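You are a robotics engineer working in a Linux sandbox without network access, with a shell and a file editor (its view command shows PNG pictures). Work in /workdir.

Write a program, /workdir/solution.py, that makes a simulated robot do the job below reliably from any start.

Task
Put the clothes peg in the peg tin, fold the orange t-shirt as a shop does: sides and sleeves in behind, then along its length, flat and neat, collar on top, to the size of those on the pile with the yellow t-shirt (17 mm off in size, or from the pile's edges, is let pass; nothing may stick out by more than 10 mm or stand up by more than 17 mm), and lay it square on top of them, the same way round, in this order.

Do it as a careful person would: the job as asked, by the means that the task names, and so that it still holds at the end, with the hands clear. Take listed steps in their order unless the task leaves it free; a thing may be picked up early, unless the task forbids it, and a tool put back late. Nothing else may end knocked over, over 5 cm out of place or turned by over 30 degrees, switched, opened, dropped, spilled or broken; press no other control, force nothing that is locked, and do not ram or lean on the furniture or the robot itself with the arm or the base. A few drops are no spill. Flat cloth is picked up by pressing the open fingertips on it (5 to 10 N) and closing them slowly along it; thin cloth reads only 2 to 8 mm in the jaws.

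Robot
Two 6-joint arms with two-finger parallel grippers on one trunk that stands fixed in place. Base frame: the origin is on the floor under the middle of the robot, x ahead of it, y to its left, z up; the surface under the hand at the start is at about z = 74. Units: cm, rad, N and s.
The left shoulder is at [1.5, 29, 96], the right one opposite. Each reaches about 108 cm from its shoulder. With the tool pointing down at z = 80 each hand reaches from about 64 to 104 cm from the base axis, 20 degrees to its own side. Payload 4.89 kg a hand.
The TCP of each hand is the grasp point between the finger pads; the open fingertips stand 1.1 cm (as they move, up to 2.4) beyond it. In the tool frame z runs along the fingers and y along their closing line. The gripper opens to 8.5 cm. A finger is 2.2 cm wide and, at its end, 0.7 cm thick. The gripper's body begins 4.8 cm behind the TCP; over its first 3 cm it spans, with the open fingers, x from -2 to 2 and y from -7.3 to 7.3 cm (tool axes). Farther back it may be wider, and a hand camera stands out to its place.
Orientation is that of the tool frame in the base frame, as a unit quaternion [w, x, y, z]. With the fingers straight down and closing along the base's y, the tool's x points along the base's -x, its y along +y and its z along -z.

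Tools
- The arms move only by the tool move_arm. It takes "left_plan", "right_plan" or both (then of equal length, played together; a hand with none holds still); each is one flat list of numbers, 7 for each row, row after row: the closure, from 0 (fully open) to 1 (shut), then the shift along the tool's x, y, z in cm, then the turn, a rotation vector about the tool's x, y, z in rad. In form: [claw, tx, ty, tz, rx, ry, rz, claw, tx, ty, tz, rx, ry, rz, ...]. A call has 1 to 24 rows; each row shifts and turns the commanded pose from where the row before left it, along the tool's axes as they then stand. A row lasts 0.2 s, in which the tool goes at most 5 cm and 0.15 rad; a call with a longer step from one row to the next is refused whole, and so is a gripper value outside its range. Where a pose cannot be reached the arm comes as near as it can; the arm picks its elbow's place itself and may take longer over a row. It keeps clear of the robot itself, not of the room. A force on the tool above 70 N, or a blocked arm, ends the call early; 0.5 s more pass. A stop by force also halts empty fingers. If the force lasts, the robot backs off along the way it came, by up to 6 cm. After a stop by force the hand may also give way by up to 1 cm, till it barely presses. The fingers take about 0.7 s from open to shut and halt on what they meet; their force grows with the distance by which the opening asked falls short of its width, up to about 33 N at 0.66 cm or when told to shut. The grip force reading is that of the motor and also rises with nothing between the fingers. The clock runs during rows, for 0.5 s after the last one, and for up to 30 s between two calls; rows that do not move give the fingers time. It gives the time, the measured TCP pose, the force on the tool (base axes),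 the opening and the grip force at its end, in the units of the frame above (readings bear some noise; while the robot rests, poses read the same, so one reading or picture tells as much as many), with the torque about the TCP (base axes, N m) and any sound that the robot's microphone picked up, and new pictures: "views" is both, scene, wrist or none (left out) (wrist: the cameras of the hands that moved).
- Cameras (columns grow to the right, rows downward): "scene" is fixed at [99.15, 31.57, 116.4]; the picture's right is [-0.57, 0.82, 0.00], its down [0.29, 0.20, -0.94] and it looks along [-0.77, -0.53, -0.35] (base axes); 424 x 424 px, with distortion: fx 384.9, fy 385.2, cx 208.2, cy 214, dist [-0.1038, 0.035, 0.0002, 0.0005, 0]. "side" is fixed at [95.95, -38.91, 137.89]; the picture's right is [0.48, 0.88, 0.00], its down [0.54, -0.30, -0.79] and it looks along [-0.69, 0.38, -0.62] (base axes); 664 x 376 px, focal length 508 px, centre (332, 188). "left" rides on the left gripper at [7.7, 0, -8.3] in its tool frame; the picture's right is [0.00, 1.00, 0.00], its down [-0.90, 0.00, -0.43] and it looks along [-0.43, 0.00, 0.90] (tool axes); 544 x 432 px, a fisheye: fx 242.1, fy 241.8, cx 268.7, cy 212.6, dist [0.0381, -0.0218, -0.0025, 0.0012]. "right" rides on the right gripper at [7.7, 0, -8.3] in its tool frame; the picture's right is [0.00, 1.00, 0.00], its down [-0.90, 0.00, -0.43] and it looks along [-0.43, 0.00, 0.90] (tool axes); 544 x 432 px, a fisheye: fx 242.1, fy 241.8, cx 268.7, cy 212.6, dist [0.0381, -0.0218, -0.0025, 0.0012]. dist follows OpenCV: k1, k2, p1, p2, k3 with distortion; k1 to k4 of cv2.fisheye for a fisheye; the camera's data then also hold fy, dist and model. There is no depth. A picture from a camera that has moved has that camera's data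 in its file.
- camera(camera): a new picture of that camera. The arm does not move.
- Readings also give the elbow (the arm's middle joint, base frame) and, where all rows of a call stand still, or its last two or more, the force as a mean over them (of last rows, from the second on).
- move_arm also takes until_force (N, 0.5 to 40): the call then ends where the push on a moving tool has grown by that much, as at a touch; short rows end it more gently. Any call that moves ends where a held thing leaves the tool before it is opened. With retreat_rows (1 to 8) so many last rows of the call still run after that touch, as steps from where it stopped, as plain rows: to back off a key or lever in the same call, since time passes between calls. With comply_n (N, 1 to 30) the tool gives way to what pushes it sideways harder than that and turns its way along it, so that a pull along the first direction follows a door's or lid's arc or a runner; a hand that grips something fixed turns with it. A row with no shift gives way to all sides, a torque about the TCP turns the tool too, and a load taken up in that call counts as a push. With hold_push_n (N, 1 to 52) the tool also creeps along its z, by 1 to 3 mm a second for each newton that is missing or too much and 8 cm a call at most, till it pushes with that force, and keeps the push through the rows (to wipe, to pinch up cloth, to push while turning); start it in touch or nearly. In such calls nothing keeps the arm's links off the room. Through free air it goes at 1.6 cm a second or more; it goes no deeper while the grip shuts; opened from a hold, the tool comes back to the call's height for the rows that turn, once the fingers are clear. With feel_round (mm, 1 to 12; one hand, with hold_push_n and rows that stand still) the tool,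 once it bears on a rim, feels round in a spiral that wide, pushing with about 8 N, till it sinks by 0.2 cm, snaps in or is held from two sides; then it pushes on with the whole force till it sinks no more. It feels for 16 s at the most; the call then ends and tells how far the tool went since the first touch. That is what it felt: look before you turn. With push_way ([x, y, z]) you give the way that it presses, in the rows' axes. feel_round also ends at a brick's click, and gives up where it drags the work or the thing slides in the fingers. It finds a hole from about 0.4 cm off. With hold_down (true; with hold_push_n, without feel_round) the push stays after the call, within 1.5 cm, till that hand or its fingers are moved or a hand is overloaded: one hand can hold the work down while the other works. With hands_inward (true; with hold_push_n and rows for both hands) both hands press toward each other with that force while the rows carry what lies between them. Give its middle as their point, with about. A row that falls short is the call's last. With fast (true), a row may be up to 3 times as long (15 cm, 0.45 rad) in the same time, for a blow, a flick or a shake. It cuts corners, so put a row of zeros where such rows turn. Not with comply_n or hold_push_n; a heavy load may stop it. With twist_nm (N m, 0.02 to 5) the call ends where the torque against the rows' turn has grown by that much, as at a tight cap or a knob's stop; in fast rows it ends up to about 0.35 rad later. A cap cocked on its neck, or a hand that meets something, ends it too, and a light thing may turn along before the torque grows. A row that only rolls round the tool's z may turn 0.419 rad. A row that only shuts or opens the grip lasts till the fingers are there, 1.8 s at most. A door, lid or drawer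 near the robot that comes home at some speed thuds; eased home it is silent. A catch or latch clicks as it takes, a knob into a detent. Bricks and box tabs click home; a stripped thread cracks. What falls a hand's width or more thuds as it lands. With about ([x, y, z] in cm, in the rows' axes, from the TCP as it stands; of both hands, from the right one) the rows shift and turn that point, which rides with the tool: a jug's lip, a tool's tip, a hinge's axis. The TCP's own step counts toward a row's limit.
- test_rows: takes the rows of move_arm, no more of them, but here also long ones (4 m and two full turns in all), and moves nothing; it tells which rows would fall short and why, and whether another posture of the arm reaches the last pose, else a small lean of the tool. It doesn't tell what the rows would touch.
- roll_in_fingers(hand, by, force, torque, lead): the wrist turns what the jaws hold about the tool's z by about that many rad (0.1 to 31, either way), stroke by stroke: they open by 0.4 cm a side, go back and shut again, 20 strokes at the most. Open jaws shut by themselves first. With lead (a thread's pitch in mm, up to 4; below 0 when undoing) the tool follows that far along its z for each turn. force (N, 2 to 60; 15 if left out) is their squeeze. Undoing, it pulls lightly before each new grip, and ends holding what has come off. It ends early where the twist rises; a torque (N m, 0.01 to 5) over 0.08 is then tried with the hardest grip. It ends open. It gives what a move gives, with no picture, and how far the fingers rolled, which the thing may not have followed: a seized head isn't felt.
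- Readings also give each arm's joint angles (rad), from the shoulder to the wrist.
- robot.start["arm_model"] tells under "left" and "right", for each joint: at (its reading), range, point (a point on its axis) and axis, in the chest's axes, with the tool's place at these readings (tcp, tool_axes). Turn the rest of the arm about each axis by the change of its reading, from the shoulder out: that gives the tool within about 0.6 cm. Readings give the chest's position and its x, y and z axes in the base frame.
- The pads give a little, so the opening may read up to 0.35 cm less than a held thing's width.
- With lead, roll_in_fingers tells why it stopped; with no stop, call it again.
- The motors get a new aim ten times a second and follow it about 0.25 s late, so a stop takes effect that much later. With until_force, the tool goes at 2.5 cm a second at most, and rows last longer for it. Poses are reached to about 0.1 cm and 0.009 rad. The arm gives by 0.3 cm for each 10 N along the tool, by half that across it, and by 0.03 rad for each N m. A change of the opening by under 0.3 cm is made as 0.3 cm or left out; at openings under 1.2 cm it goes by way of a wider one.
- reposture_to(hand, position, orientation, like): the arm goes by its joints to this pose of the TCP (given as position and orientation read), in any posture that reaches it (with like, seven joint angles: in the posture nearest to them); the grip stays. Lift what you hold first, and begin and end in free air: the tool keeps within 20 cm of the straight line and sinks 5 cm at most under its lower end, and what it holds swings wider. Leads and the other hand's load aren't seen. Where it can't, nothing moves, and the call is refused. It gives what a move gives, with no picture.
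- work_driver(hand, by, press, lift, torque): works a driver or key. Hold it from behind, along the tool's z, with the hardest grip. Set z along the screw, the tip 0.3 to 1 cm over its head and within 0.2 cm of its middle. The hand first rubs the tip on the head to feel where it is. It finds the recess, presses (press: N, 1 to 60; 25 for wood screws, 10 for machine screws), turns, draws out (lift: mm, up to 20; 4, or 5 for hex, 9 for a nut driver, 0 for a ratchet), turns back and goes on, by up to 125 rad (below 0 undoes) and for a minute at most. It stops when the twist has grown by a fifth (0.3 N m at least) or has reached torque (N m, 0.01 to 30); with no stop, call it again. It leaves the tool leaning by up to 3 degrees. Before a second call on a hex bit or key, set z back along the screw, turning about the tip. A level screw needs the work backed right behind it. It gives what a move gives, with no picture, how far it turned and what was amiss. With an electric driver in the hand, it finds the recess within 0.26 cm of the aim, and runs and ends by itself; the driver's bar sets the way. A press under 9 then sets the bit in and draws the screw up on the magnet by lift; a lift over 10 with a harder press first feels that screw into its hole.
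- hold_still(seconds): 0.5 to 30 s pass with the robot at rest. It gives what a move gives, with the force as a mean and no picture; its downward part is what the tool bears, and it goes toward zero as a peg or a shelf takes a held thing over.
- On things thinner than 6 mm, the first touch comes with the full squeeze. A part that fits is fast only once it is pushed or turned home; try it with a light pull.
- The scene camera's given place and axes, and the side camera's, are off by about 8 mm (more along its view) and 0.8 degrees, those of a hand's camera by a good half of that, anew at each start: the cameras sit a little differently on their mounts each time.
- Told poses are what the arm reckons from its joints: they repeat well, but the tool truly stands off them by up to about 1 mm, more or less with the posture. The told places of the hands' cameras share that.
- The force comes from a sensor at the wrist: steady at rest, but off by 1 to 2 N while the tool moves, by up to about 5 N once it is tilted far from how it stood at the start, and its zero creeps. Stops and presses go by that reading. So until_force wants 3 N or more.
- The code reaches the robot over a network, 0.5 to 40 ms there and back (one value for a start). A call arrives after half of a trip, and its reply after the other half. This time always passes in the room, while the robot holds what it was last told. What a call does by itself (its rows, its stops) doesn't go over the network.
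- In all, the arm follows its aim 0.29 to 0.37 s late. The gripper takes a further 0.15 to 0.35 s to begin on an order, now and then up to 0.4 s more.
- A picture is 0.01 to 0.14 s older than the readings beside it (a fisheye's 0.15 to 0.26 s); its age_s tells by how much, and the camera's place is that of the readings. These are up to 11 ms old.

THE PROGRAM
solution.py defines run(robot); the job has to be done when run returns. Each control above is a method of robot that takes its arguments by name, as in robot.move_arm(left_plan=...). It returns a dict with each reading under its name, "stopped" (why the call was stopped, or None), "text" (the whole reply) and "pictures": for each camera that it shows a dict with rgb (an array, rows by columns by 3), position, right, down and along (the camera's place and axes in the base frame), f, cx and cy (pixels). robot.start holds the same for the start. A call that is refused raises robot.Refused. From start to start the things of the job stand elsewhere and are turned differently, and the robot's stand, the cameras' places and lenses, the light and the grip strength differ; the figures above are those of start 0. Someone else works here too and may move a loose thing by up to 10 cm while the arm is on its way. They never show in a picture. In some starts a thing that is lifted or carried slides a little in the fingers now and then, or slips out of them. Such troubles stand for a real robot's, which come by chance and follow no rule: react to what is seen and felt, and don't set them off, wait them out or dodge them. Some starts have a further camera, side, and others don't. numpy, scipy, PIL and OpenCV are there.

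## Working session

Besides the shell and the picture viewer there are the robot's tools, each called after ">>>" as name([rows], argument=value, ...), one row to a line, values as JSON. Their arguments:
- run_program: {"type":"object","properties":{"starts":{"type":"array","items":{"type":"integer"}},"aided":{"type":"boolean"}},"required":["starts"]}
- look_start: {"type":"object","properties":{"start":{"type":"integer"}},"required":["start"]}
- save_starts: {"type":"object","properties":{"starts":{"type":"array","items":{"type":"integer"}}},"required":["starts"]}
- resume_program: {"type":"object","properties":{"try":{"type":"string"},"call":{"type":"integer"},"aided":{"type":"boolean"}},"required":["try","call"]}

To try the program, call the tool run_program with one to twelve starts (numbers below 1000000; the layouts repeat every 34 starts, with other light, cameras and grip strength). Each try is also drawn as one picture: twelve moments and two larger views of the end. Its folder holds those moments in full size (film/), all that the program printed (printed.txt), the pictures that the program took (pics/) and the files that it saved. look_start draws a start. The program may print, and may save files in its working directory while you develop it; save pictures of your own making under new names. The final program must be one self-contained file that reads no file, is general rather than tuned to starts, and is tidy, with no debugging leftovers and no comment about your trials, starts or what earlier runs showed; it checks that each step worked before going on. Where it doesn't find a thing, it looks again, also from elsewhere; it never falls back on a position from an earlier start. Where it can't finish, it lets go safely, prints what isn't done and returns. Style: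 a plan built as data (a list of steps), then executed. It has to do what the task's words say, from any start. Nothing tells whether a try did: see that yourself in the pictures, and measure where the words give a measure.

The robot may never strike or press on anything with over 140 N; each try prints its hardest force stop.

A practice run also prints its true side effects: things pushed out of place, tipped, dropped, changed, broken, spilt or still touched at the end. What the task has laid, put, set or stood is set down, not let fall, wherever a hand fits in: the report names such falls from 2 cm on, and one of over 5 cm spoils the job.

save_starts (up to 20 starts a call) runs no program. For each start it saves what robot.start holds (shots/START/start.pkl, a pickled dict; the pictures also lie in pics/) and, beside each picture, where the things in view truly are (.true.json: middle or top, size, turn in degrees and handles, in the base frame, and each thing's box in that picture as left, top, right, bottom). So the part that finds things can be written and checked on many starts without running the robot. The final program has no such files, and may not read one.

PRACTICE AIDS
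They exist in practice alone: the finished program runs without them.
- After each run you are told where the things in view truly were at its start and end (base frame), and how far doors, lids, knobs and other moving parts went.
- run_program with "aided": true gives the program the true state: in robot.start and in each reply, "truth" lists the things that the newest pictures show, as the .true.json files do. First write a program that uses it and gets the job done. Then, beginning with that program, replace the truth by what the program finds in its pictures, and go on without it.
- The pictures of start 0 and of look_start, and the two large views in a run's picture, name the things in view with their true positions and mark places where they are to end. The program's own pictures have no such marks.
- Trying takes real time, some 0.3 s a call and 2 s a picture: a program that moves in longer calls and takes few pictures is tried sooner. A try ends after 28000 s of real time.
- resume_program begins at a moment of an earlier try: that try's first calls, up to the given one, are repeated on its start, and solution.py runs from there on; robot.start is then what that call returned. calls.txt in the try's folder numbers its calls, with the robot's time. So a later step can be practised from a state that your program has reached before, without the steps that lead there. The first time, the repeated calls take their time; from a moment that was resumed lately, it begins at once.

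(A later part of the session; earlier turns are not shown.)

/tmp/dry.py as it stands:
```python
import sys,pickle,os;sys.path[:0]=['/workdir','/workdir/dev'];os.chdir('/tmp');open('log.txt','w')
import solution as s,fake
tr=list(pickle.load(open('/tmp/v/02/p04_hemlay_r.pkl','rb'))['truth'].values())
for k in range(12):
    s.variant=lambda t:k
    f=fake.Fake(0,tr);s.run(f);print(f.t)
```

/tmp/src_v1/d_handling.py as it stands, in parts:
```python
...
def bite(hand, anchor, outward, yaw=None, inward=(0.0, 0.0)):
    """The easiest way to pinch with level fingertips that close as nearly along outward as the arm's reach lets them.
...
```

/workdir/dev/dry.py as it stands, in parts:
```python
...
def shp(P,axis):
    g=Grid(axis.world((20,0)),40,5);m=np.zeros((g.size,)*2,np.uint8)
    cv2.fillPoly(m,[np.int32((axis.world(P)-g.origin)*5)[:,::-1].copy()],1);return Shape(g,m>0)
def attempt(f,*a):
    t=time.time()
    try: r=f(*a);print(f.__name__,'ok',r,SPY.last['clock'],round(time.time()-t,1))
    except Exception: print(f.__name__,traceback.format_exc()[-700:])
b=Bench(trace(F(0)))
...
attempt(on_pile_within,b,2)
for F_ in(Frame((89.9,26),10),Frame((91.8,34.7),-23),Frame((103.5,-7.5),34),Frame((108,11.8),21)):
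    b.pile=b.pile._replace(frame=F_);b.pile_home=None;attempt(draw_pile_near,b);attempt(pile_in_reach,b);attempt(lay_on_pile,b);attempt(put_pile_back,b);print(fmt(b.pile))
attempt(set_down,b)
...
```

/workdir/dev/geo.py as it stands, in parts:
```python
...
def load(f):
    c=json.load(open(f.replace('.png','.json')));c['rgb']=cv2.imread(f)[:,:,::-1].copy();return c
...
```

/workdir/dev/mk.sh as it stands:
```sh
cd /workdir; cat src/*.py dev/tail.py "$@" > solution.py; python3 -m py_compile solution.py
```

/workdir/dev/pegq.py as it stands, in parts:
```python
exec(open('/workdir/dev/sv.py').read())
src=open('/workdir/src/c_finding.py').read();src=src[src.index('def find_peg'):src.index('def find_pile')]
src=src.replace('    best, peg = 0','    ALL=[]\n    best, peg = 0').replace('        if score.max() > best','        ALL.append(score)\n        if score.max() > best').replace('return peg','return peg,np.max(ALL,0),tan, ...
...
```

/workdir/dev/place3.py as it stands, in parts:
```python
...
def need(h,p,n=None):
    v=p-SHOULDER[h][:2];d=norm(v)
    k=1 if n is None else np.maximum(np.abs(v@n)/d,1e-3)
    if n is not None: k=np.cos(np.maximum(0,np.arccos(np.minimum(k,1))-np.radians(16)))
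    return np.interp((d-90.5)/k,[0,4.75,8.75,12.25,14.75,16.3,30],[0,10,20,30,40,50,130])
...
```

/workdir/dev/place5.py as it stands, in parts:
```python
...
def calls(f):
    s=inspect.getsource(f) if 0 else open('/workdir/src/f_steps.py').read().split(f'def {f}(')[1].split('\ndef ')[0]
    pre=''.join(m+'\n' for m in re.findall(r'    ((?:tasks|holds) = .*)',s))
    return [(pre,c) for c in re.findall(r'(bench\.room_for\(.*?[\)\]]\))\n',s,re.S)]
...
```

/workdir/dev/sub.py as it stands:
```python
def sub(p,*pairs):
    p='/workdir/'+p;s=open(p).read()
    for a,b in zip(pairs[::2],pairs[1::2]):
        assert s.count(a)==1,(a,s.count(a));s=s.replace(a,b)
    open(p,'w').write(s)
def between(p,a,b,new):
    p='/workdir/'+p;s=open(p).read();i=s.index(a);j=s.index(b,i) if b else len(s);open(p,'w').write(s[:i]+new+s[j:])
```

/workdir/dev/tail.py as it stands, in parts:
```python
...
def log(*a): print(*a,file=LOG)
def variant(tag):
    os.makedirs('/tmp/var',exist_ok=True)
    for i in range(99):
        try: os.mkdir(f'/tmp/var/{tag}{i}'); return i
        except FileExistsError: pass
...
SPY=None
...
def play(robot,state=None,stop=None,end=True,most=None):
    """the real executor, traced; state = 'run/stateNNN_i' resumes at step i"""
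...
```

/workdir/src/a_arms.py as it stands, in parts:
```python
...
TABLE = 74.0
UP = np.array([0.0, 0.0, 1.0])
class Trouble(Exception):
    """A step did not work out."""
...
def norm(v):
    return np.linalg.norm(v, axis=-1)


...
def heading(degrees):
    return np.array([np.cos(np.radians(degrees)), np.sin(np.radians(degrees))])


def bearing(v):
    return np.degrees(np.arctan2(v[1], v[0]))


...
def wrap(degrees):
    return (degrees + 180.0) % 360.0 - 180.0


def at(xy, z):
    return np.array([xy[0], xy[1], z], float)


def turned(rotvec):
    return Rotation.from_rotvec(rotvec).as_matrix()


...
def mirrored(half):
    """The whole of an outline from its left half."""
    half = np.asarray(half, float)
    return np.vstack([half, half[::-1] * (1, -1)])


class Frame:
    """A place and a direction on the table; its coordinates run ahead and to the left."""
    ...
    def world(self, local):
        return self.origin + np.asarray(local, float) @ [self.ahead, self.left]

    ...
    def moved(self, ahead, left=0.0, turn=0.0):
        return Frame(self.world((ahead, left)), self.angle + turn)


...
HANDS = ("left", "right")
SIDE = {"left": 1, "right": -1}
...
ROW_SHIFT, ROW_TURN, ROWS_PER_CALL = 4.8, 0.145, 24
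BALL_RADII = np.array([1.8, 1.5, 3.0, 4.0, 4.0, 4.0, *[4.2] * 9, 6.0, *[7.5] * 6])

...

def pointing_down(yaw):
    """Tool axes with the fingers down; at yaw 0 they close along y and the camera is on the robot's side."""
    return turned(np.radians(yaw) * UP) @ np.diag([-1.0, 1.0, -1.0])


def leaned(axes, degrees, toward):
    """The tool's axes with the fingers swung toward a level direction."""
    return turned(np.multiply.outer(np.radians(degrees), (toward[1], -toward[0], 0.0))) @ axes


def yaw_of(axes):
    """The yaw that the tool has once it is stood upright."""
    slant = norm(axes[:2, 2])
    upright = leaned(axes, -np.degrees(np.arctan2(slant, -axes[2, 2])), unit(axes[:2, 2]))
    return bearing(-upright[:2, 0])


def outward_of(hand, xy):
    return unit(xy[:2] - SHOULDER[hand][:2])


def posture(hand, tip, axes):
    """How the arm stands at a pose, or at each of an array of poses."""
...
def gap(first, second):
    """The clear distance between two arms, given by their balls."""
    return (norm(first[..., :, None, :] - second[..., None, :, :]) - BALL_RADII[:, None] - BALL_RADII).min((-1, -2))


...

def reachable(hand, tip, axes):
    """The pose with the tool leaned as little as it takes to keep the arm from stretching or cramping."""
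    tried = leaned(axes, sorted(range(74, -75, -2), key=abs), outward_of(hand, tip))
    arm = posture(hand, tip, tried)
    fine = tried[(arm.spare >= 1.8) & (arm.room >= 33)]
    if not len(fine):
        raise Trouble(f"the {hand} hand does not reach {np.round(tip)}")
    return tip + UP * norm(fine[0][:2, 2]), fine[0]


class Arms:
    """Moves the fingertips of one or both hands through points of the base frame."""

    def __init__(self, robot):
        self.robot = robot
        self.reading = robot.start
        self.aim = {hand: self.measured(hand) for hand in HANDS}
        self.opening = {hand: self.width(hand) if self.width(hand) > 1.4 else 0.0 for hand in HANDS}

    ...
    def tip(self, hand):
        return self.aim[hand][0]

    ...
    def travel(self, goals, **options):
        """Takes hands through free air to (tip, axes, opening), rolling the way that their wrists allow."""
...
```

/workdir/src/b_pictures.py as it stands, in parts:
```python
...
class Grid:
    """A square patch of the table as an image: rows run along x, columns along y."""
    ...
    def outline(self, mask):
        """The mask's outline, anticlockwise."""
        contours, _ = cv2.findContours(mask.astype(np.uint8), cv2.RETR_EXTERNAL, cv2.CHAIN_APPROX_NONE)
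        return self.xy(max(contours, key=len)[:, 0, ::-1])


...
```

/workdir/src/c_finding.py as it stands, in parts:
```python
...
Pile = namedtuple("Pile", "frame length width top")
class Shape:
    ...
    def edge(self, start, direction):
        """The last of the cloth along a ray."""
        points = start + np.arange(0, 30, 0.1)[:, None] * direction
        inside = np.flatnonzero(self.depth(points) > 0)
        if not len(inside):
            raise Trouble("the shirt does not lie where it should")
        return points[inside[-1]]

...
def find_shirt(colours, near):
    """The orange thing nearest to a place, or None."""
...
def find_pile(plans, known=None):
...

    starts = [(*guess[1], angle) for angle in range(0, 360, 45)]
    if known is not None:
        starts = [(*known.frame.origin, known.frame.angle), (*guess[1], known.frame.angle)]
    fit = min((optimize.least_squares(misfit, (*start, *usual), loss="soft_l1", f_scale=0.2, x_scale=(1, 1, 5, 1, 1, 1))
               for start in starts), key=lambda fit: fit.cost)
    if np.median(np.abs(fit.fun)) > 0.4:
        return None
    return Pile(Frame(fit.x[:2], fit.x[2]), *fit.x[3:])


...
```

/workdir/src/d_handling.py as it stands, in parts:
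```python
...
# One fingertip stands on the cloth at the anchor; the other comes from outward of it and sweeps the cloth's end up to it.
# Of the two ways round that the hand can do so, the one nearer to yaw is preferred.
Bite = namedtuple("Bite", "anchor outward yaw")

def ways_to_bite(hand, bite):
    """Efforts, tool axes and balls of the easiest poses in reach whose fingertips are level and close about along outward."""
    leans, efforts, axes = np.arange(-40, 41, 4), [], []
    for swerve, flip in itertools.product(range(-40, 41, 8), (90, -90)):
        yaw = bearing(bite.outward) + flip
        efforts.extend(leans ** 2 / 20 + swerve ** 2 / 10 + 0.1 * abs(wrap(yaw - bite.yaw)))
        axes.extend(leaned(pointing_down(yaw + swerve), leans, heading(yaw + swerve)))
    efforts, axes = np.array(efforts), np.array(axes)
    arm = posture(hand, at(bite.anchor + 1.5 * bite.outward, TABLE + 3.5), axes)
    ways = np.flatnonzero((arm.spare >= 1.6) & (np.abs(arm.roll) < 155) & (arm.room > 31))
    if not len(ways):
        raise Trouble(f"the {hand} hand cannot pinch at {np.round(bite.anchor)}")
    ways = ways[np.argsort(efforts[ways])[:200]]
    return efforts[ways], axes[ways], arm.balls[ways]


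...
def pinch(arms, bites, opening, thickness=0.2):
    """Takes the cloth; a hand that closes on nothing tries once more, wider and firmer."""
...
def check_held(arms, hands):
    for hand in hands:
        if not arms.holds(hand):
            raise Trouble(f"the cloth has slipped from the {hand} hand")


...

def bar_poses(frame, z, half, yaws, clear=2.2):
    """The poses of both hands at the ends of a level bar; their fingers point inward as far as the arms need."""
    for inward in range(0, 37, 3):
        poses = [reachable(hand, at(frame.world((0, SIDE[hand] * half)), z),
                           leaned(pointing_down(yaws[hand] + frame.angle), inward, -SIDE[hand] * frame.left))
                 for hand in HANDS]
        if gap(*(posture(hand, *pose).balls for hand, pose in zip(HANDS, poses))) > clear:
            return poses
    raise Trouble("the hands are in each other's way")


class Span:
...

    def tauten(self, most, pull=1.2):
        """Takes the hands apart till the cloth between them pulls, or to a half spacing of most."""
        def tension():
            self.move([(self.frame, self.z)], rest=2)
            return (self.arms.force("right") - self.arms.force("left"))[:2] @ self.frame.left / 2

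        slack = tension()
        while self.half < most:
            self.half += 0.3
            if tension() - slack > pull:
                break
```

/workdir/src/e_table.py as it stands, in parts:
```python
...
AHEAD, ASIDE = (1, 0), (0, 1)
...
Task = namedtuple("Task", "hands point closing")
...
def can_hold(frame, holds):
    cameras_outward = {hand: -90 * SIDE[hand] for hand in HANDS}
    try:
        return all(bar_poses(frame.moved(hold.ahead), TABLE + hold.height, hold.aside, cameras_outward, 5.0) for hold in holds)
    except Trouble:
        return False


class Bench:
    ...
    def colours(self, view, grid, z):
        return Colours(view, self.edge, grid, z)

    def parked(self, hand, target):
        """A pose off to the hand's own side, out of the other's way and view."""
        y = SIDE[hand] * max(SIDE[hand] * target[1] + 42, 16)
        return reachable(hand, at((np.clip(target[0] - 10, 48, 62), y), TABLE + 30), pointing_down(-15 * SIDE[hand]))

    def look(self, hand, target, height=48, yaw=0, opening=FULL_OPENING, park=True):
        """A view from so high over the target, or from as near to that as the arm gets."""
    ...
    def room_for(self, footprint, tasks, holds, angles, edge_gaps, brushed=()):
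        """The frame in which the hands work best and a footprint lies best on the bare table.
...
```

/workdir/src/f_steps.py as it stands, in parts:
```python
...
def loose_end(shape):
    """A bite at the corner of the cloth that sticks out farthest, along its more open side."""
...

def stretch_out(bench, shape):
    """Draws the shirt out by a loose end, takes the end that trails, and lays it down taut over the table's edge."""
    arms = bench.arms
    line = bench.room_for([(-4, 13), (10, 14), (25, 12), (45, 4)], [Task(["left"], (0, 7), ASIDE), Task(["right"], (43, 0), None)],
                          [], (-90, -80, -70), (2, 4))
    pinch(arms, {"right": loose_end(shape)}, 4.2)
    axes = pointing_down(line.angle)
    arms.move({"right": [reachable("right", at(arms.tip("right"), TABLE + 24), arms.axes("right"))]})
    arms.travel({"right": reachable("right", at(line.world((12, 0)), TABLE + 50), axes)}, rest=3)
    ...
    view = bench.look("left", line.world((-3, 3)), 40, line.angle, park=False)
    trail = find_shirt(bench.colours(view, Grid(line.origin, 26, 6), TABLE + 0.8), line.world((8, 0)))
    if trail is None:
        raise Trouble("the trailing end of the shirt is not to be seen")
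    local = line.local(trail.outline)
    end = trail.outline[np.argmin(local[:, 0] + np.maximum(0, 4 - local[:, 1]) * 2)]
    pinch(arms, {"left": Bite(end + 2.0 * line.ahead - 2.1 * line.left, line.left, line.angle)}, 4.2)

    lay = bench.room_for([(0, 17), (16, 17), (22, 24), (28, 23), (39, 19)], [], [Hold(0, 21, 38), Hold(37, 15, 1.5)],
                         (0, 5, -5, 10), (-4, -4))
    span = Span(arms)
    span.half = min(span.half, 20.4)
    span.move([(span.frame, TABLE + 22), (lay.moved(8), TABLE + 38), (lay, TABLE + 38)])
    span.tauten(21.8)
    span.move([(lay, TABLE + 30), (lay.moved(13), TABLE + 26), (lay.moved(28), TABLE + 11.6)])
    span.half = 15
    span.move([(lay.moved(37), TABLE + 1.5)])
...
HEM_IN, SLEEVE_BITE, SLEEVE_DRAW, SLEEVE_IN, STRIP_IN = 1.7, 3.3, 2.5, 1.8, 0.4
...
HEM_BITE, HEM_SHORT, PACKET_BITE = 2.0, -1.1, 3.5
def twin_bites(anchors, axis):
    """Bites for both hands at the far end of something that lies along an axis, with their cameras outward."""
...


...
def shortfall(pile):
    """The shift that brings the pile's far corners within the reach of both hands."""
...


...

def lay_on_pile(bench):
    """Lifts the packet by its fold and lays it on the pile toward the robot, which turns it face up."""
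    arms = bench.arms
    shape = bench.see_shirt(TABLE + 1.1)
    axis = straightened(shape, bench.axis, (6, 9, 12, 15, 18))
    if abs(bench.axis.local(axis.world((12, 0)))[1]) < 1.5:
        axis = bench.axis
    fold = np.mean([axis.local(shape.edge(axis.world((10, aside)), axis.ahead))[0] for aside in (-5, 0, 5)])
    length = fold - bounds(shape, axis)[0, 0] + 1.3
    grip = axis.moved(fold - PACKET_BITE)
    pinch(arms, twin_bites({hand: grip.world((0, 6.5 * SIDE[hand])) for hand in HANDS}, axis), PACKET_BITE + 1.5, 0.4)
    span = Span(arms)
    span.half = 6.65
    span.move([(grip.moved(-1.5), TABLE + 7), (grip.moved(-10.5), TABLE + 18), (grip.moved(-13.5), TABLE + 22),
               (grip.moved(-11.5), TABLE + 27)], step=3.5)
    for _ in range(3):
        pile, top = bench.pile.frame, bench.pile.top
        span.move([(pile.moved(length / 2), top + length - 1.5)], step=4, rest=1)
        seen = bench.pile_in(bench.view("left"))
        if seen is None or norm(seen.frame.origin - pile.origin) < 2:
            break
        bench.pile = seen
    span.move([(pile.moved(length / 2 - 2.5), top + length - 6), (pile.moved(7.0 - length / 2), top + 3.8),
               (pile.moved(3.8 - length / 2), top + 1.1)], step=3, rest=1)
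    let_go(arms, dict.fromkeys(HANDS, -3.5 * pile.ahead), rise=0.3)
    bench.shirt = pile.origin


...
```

```bash
cd /workdir && cp -r src dev/src_old5 && cat dev/mounts.py | head -40; ls shots | tr '\n' ' '; cat > dev/farq.py <<'E'
exec(open('/workdir/dev/mounts.py').read());import json
seen={}
for d in glob.glob('/workdir/shots/*'):
    n=int(d.split('/')[-1])
    for f in glob.glob(d+'/**/*.true.json',recursive=True):
        j=json.load(open(f));j=j if isinstance(j,list) else next(v for v in j.values() if isinstance(v,list))
        for t in j:
            if t['name']=='folded yellow t-shirt' and 'centre' in t: seen[n%34]=t
for k,t in sorted(seen.items()):
    F=Frame(t['centre'][:2],t['yaw']+90);p=Pile(F,21.8,17.9,78);s=shortfall(p);G=Frame(F.origin+s,F.angle)
    try:
        ps=bar_poses(G.moved(11.3),78+21,6.65,{h:-90*SIDE[h] for h in HANDS})
        o=[(round(np.degrees(np.arctan2(a[:2,2]@F.ahead,-a[2,2]))),round(np.degrees(np.arcsin(a[:2,2]@F.left)))) for _,a in ps]
    except Trouble as e: o=e
    print(k,F.origin.round(),round(F.angle),'short',norm(s).round(1),o)
E
python3 dev/farq.py
```

```text
import sys,time;sys.path.insert(0,'/workdir/dev')
from geo import *
for f in sorted(glob.glob('/workdir/src/*.py')): exec(compile(open(f).read(),f,'exec'))
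np.set_printoptions(precision=2,suppress=True,linewidth=200)
def mont(out,c,f='/workdir/dev/m.jpg'):
    out=list(out)
    while len(out)%c: out.append(out[0]*0)
    cv2.imwrite(f,np.vstack([np.hstack(out[i:i+c]) for i in range(0,len(out),c)]),[1,88])
def up(im): return np.ascontiguousarray(im[::-1,::-1,::-1])
def draw(im,G,pts,col=(0,0,255),closed=True):
    cv2.polylines(im,[np.int32((np.asarray(pts)-G.origin)*G.per_cm*8)[:,::-1].copy()],closed,col,1,cv2.LINE_AA,3)
def label(im,t):
    for i,l in enumerate(t.split('\n')):
        cv2.putText(im,l,(3,13+14*i),0,.42,(0,0,0),3);cv2.putText(im,l,(3,13+14*i),0,.42,(255,255,255),1)
    return im
def L(f): return pickle.load(open(f,'rb'))
def P(f):
    p=L(f);p['rgb']=cv2.imdecode(p['rgb'],-1);return p
def pics(run,pat='p*'): return sorted(glob.glob(f'/workdir/runs/{run}/{pat}.pkl'))
def raw(fs,c=3,k=.6): mont([label(cv2.resize(P(f)['rgb'][:,:,::-1],None,fx=k,fy=k,interpolation=cv2.INTER_AREA),f.split('/')[-2][-6:]+' '+f.split('/')[-1][:-4]) for f in fs],c)
def last_mounts(run):
    M={}
    for f in pics(run): M[f[-5]]=L(f)['mount']
    return M
0 1 10 11 12 13 14 15 16 17 18 19 2 20 21 22 23 24 25 26 27 28 29 3 30 31 32 33 4 5 6 7 8 9 0 [76.  4.] 24 short 0.0 [(0, 0), (18, 1)]
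1 [61. 13.] 28 short 0.0 [(0, 0), (4, 1)]
2 [77.  0.] -25 short 0.0 [(16, 0), (0, 0)]
3 [67.  0.] 14 short 0.0 [(0, 0), (0, 0)]
4 [84.  7.] -14 short 0.0 [(22, -2), (19, 15)]
5 [66.  8.] -10 short 0.0 [(0, 0), (0, 0)]
6 [78. 10.] -16 short 0.0 [(8, 0), (10, 10)]
7 [66.  1.] -4 short 0.0 [(0, 0), (0, 0)]
8 [85. 18.] 8 short 0.1 [(11, -4), (48, 18)]
9 [67.  0.] -15 short 0.0 [(0, 0), (0, 0)]
11 [63. -3.] 26 short 0.0 [(0, 0), (0, 0)]
12 [67. 11.] 25 short 0.0 [(0, 0), (10, 2)]
13 [70.  9.] 14 short 0.0 [(0, 0), (10, 3)]
14 [78.  6.] 11 short 0.0 [(2, -1), (19, 6)]
15 [90. 26.] 10 short 8.6 [(6, -2), (48, 18)]
17 [74.  2.] 1 short 0.0 [(2, -1), (5, 2)]
18 [72.  9.] 11 short 0.0 [(0, 0), (11, 4)]
19 [81. -3.] -11 short 0.0 [(23, -6), (10, 6)]
21 [68. -7.] -8 short 0.0 [(4, -2), (0, 0)]
22 [65.  2.] 23 short 0.0 [(0, 0), (0, 0)]
23 [59.  2.] 11 short 0.0 [(0, 0), (0, 0)]
24 [65.  9.] -11 short 0.0 [(0, 0), (0, 0)]
26 [88. 16.] -4 short 0.0 [(22, -3), (43, 23)]
27 [63.  5.] 8 short 0.0 [(0, 0), (0, 0)]
28 [82.  3.] 19 short 0.0 [(6, -5), (26, 3)]
29 [82. -2.] 29 short 0.0 [(5, -6), (24, -2)]
30 [62. 13.] -4 short 0.0 [(0, 0), (0, 0)]
32 [88. 18.] -8 short 0.0 [(22, -1), (41, 27)]
33 [58. 14.] 0 short 0.0 [(0, 0), (0, 0)]
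```

```bash
cd /workdir && cat > /tmp/e1.py <<'E'
import sys;sys.path.insert(0,'/workdir/dev')
from sub import *
sub('src/a_arms.py',
'''def leaned(axes, degrees, toward):
    """The tool's axes with the fingers swung toward a level direction."""
    return turned(np.multiply.outer(np.radians(degrees), (toward[1], -toward[0], 0.0))) @ axes
''','''def swung(axes, swing):
    """The tool's axes with the fingers swung by a level vector of degrees, or by each of an array of them."""
    return turned(np.radians(swing) @ [(0, -1, 0), (1, 0, 0)]) @ axes


def leaned(axes, degrees, toward):
    return swung(axes, np.multiply.outer(degrees, toward))
''',
'''BALL_RADII = ''','''SWINGS = np.array([swing for swing in itertools.product(range(-75, 76, 3), repeat=2) if np.hypot(*swing) < 76])
BALL_RADII = ''')
between('src/a_arms.py','def reachable(','class Arms:','''def reachable(hand, tip, axes, stiff=None, give=3):
    """The pose with the tool leaned as little as it takes to keep the arm from stretching or cramping.

    It is loath to lean along a stiff direction. Where no lean will do, the tip stays short by up to give."""
    outward = outward_of(hand, tip)
    if stiff is None:
        tried = leaned(axes, sorted(range(74, -75, -2), key=abs), outward)
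    else:
        tried = swung(axes, SWINGS[np.argsort(norm(SWINGS) ** 2 + 12 * (SWINGS @ stiff) ** 2)])
    for short in range(give + 1):
        place = tip - at(short * outward, 0)
        arm = posture(hand, place, tried)
        fine = tried[(arm.spare >= 1.8) & (arm.room >= 33)]
        if len(fine):
            return place + UP * norm(fine[0][:2, 2]), fine[0]
    raise Trouble(f"the {hand} hand does not reach {np.round(tip)}")


''')
sub('src/d_handling.py',
'''# Of the two ways round that the hand can do so, the one nearer to yaw is preferred.
Bite = namedtuple("Bite", "anchor outward yaw")''','''# Of the poses in which the hand can do so, those nearer to a yaw and to a swing of the fingers are preferred.
Bite = namedtuple("Bite", "anchor outward yaw swing", defaults=[(0, 0)])''',
'efforts.extend(leans ** 2 / 20 + swerve','efforts.extend((leans - heading(yaw) @ bite.swing) ** 2 / 20 + swerve')
between('src/d_handling.py','def bar_poses(','    def tauten(','''def bar_poses(frame, z, half, grips, clear=2.2, **leeway):
    """The poses of both hands at the ends of a level bar, from their axes in its frame; they point inward as far as the arms need."""
    for inward in range(0, 37, 3):
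        poses = [reachable(hand, at(frame.world((0, SIDE[hand] * half)), z),
                           leaned(yawed(grips[hand], frame.angle), inward, -SIDE[hand] * frame.left), **leeway)
                 for hand in HANDS]
        if gap(*(posture(hand, *pose).balls for hand, pose in zip(HANDS, poses))) > clear:
            return poses
    raise Trouble("the hands are in each other's way")


class Span:
    """Both hands as they hold the cloth: the two ends of a level bar, which is moved by a frame on its middle.

    On a rigid bar the hands keep their slant along it, so that they do not skew what hangs from them."""

    def __init__(self, arms, rigid=False):
        left, right = (arms.tip(hand)[:2] for hand in HANDS)
        self.arms, self.z, self.rigid = arms, arms.tip("left")[2], rigid
        self.frame = Frame((left + right) / 2, bearing(left - right) - 90)
        self.half = norm(left - right) / 2
        self.grips = {hand: yawed(arms.axes(hand) if rigid else pointing_down(yaw_of(arms.axes(hand))), -self.frame.angle)
                      for hand in HANDS}

    def move(self, stations, **options):
        """Goes through a list of (frame, height), turning by small steps."""
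        path = []
        for frame, z in stations:
            turn = wrap(frame.angle - self.frame.angle)
            for share in np.linspace(0, 1, int(abs(turn) / 15) + 2)[1:]:
                between = Frame(self.frame.origin + share * (frame.origin - self.frame.origin), self.frame.angle + share * turn)
                path.append(bar_poses(between, self.z + share * (z - self.z), self.half, self.grips,
                                      stiff=between.left if self.rigid else None))
            self.frame, self.z = frame, z
        self.arms.move(dict(zip(HANDS, zip(*path))), **options)
        check_held(self.arms, HANDS)

''')
sub('src/a_arms.py','''def pointing_down(yaw):
    """Tool axes with the fingers down; at yaw 0 they close along y and the camera is on the robot's side."""
    return turned(np.radians(yaw) * UP) @ np.diag([-1.0, 1.0, -1.0])
''','''def yawed(axes, degrees):
    return turned(np.radians(degrees) * UP) @ axes


def pointing_down(yaw):
    """Tool axes with the fingers down; at yaw 0 they close along y and the camera is on the robot's side."""
    return yawed(np.diag([-1.0, 1.0, -1.0]), yaw)
''')
sub('src/e_table.py','{hand: -90 * SIDE[hand] for hand in HANDS}','{hand: pointing_down(-90 * SIDE[hand]) for hand in HANDS}',
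'cameras_outward, 5.0) for hold in holds)','cameras_outward, 5.0, give=0)\n                   for hold in holds)')
sub('src/c_finding.py','return Pile(Frame(fit.x[:2], fit.x[2]), *fit.x[3:])','return Pile(Frame(fit.x[:2], fit.x[2]), *np.clip(fit.x[3:], usual - 0.5, usual + 0.5))')
sub('src/f_steps.py','''    pinch(arms, twin_bites({hand: grip.world((0, 6.5 * SIDE[hand])) for hand in HANDS}, axis), PACKET_BITE + 1.5, 0.4)
    span = Span(arms)
''','''    bites = twin_bites({hand: grip.world((0, 6.5 * SIDE[hand])) for hand in HANDS}, axis)
    pinch(arms, {hand: bite._replace(swing=slant_over(bench.pile, hand) * axis.left) for hand, bite in bites.items()},
          PACKET_BITE + 1.5, 0.4)
    span = Span(arms, rigid=True)
''','''def lay_on_pile(bench):''','''def slant_over(pile, hand):
    """How far the fingers have to swing to the pile's left for the hand to get over its far end."""
    axes = reachable(hand, at(pile.frame.world((10, 6.5 * SIDE[hand])), pile.top + 19), pointing_down(0))[1]
    return np.clip(np.degrees(np.arcsin(axes[:2, 2] @ pile.frame.left)), -24, 24)


def lay_on_pile(bench):''')
E
python3 /tmp/e1.py && sed -i 's/return Shape(g,m>0)/c=Colours.__new__(Colours);c.grid=g;c.edge=Frame((10,0),0);c.white_or_blue=lambda:m>1;return Shape(c,m>0)/' dev/dry.py && sed -i 's/for F_ in(Frame((89.9,26),10)/for F_ in(Frame((85,18),8),Frame((88,18),-8),Frame((89.9,26),10)/' dev/dry.py && python3 dev/dry.py 2>&1 | tail -50; grep -n "easiest_axes" /tmp/dry/log.txt | tail -8
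```

```text
           ~^^^^
  File "<string>", line 51, in g
  File "/workdir/src/f_steps.py", line 370, in lay_on_pile
    axis = straightened(shape, bench.axis, (6, 9, 12, 15, 18))
  File "<string>", line 51, in g
  File "/workdir/src/c_finding.py", line 195, in straightened
    middles = [np.mean([frame.local(shape.edge(frame.world((s, 0)), way * frame.left))[1] for way in (1, -1)])
                                    ~~~~~~~~~~^^^^^^^^^^^^^^^^^^^^^^^^^^^^^^^^^^^^^^^
  File "/workdir/src/c_finding.py", line 40, in edge
    raise Trouble("the shirt does not lie where it should")
Trouble: the shirt does not lie where it should

put_pile_back ok None 290.2 0.0
P(F([91.8, 34.7],-23.0),[21.7, 17.5, 77.6])
draw_pile_near ok None 301.3 0.0
pile_in_reach ok True 301.3 0.0
lay_on_pile  r=f(*a);print(f.__name__,'ok',r,SPY.last['clock'],round(time.time()-t,1))
           ~^^^^
  File "<string>", line 51, in g
  File "/workdir/src/f_steps.py", line 370, in lay_on_pile
    axis = straightened(shape, bench.axis, (6, 9, 12, 15, 18))
  File "<string>", line 51, in g
  File "/workdir/src/c_finding.py", line 195, in straightened
    middles = [np.mean([frame.local(shape.edge(frame.world((s, 0)), way * frame.left))[1] for way in (1, -1)])
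                                    ~~~~~~~~~~^^^^^^^^^^^^^^^^^^^^^^^^^^^^^^^^^^^^^^^
  File "/workdir/src/c_finding.py", line 40, in edge
    raise Trouble("the shirt does not lie where it should")
Trouble: the shirt does not lie where it should

put_pile_back ok None 309.4 0.0
P(F([103.5, -7.5],34.0),[21.7, 17.5, 77.6])
draw_pile_near ok None 323.6 0.0
pile_in_reach ok True 323.6 0.0
lay_on_pile  r=f(*a);print(f.__name__,'ok',r,SPY.last['clock'],round(time.time()-t,1))
           ~^^^^
  File "<string>", line 51, in g
  File "/workdir/src/f_steps.py", line 370, in lay_on_pile
    axis = straightened(shape, bench.axis, (6, 9, 12, 15, 18))
  File "<string>", line 51, in g
  File "/workdir/src/c_finding.py", line 195, in straightened
    middles = [np.mean([frame.local(shape.edge(frame.world((s, 0)), way * frame.left))[1] for way in (1, -1)])
                                    ~~~~~~~~~~^^^^^^^^^^^^^^^^^^^^^^^^^^^^^^^^^^^^^^^
  File "/workdir/src/c_finding.py", line 40, in edge
    raise Trouble("the shirt does not lie where it should")
Trouble: the shirt does not lie where it should

put_pile_back ok None 332.9 0.0
P(F([108.0, 11.8],21.0),[21.7, 17.5, 77.6])
set_down ok None 343.5 0.0
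set_down ok None 354.9 0.0
43:     easiest_axes -> {l:yaw-90,lean0 r:yaw-98,lean20}
55:       easiest_axes -> {l:yaw-87,lean0 r:yaw-87,lean0}
67:       easiest_axes -> {l:yaw3,lean0}
75:       easiest_axes -> {r:yaw3,lean0}
83:       easiest_axes -> {l:yaw-15,lean0}
92:       easiest_axes -> {r:yaw25,lean0}
105:     easiest_axes -> {l:yaw-87,lean8 r:yaw93,lean0}
116:     easiest_axes -> {l:yaw-87,lean0 r:yaw93,lean0}
```

```bash
cd /workdir && python3 - <<'E'
s=open('dev/dry.py').read()
s=s.replace("attempt(pile_in_reach,b);attempt(lay_on_pile,b);","S=shp(mirrored([(0,0),(-1.6,5.5),(0,8.7),(20.6,8.7)]),ax);b.axis=ax;attempt(lay_on_pile,b);")
s=s.replace("for F_ in","""bp=bar_poses
def bar_poses(frame,z,*a,**k):
    ps=bp(frame,z,*a,**k)
    if k.get('stiff') is not None: print('  ',*[(round(np.degrees(np.arctan2(a[:2,2]@frame.ahead,-a[2,2]))),round(np.degrees(np.arcsin(a[:2,2]@frame.left)))) for _,a in ps],end='')
    return ps
for F_ in""")
open('dev/dry.py','w').write(s)
E
python3 dev/dry.py 2>&1 | tail -34 | cut -c1-400; grep -n "easiest_axes" /tmp/dry/log.txt | tail -6
```

```text
fold_side ok None 163.6 0.1
fold_sleeve ok None 182.0 0.1
fold_sleeve ok None 200.2 0.1
folded_in ok True 202.9 0.0
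fold_length ok None 218.8 1.2
has_pile_size ok True 223.6 0.0
lay_on_pile ok None 246.0 2.0
on_pile_within ok False 251.2 0.1
draw_pile_near ok None 251.2 0.0
   (0, -4) (0, 16)   (0, -4) (0, 16)   (0, -4) (0, 16)   (0, -4) (0, 16)   (12, -3) (49, 18)   (3, -4) (37, 20)   (0, -4) (0, 16)   (0, -4) (0, 16)lay_on_pile ok None 275.7 1.8
put_pile_back ok None 275.7 0.0
P(F([85.0, 18.0],8.0),[21.7, 17.5, 77.6])
draw_pile_near ok None 275.7 0.0
   (0, 0) (0, 24)   (0, 0) (0, 24)   (0, 0) (0, 24)   (0, 0) (0, 24)   (24, 0) (42, 27)   (15, -1) (30, 28)   (0, 0) (0, 24)   (0, 0) (0, 24)lay_on_pile ok None 304.7 1.6
put_pile_back ok None 304.7 0.0
P(F([88.0, 18.0],-8.0),[21.7, 17.5, 77.6])
draw_pile_near ok None 315.4 0.0
   (0, 0) (0, 16)   (0, 0) (0, 16)   (0, 0) (0, 16)   (0, 0) (0, 16)   (6, -1) (50, 19)   (3, -1) (31, 16)   (0, 0) (20, 16)   (0, 0) (13, 16)   (0, 0) (0, 16)   (0, 0) (0, 16)lay_on_pile ok None 344.0 1.9
put_pile_back ok None 353.7 0.1
P(F([51.8, -14.6],25.1),[21.7, 17.5, 77.6])
draw_pile_near ok None 364.4 0.0
   (0, 4) (0, 24)   (0, 4) (0, 24)   (0, 4) (0, 24)   (0, 4) (0, 24)   (0, 4) (0, 24)   (16, 4) (50, 33)   (9, 5) (41, 30)   (0, 4) (0, 24)   (0, 4) (0, 24)lay_on_pile ok None 392.1 1.6
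put_pile_back ok None 404.2 0.1
P(F([51.8, -14.6],-23.0),[21.7, 17.5, 77.6])
draw_pile_near ok None 415.3 0.0
   (0, -24) (0, -12)   (0, -24) (0, -12)   (0, -24) (0, -12)   (0, -24) (0, -12)   (0, -24) (0, -12)   (0, -24) (3, -13)   (31, -27) (51, -11)   (0, -24) (23, -13)   (0, -24) (13, -12)   (0, -24) (0, -12)   (0, -24) (0, -12)lay_on_pile ok None 445.3 1.5
put_pile_back ok None 456.6 0.1
P(F([51.8, -14.6],25.8),[21.7, 17.5, 77.6])
draw_pile_near ok None 470.8 0.0
   (0, -12) (0, 4)   (0, -12) (0, 4)   (0, -12) (0, 4)   (0, -12) (0, 4)   (0, -12) (0, 4)   (18, -16) (52, 6)   (12, -13) (42, 4)   (0, -12) (3, 3)   (0, -12) (0, 4)lay_on_pile ok None 496.7 1.7
put_pile_back ok None 506.4 0.1
P(F([51.8, -14.6],21.0),[21.7, 17.5, 77.6])
set_down ok None 517.0 0.0
set_down ok None 528.4 0.0
130:     easiest_axes -> {l:yaw-87,lean4 r:yaw93,lean16}
144:     easiest_axes -> {l:yaw-87,lean0 r:yaw93,lean24}
159:     easiest_axes -> {l:yaw-87,lean0 r:yaw93,lean16}
177:     easiest_axes -> {l:yaw-87,lean4 r:yaw93,lean24}
193:     easiest_axes -> {l:yaw-87,lean24 r:yaw93,lean12}
211:     easiest_axes -> {l:yaw-87,lean12 r:yaw93,lean4}
```

```bash
cd /workdir && cat > /tmp/e2.py <<'E'
import sys;sys.path.insert(0,'/workdir/dev')
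from sub import *
between('src/f_steps.py','def stretch_out(','    lay = bench.room_for([(0, 17)','''def drag_along(arms, line, twist):
    """Lets the shirt hang from the right hand, twisted so that its far sleeve lands last in line, and draws it out on the table."""
    arms.travel({"right": reachable("right", at(line.world((8, 0)), TABLE + 50), pointing_down(line.angle + twist))}, rest=3)
    arms.move({"right": [reachable("right", at(line.world((ahead, 0)), TABLE + height), pointing_down(line.angle + share * twist))
                         for ahead, height, share in ((0, 43.5, 1), (21.5, 23, 0.7), (43, 3.5, 0))]})
    check_held(arms, ["right"])


def stretch_out(bench, shape, twist):
    """Draws the shirt out by a loose end, takes the end that trails, and lays it down taut over the table's edge."""
    arms = bench.arms
    line = bench.room_for([(-4, 13), (10, 14), (25, 12), (45, 4)], [Task(["left"], (0, 7), ASIDE), Task(["right"], (43, 0), None)],
                          [], (-90, -80, -70), (2, 4))
    pinch(arms, {"right": loose_end(shape)}, 4.2)
    arms.move({"right": [reachable("right", at(arms.tip("right"), TABLE + 24), arms.axes("right"))]})
    drag_along(arms, line, twist)
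    view = bench.look("left", line.world((-3, 3)), 40, line.angle, park=False)
    trail = find_shirt(bench.colours(view, Grid(line.origin, 26, 6), TABLE + 0.8), line.world((8, 0)))
    if trail is None:
        raise Trouble("the trailing end of the shirt is not to be seen")
    local = line.local(trail.outline)
    end = trail.outline[np.argmin(local[:, 0] + np.maximum(0, 4 - local[:, 1]) * 2)]
    pinch(arms, {"left": Bite(end + 2.0 * line.ahead - 2.1 * line.left, line.left, line.angle)}, 4.2)

''')
sub('src/f_steps.py','            stretch_out(bench, shape)','            stretch_out(bench, shape, 0)')
E
python3 /tmp/e2.py; cat > dev/x20.py <<'E'
@guarded
def run(robot):
    global SLEEVE_IN,SLEEVE_DRAW,drag_along
    k=variant('b51_');v=int(k%3>0);print('variant',v);log('variant',v)
    if v: SLEEVE_IN,SLEEVE_DRAW=1.4,1.2
    drag=drag_along;first=[1]
    def drag_along(arms,line,twist):
        if first:
            first.clear();b=SPY.bench;log('LINE',*line.origin,line.angle);st=SPY.stack
            for n,tw in enumerate(np.roll([50,85,120],k)):
                SPY.stack=[f'drag{tw:03d}'];drag(arms,line,tw)
                b.look("left", line.world((-3, 3)), 40, line.angle, park=False)
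                arms.travel({'left':b.parked('left',line.origin)});arms.move({'right':[reachable('right',at(line.world((16,0)),TABLE+36),arms.axes('right'))]})
            SPY.stack=st
        drag(arms,line,twist)
    play(robot,most=1)
E
sh dev/mk.sh dev/x20.py
```

```text
(no output)
```

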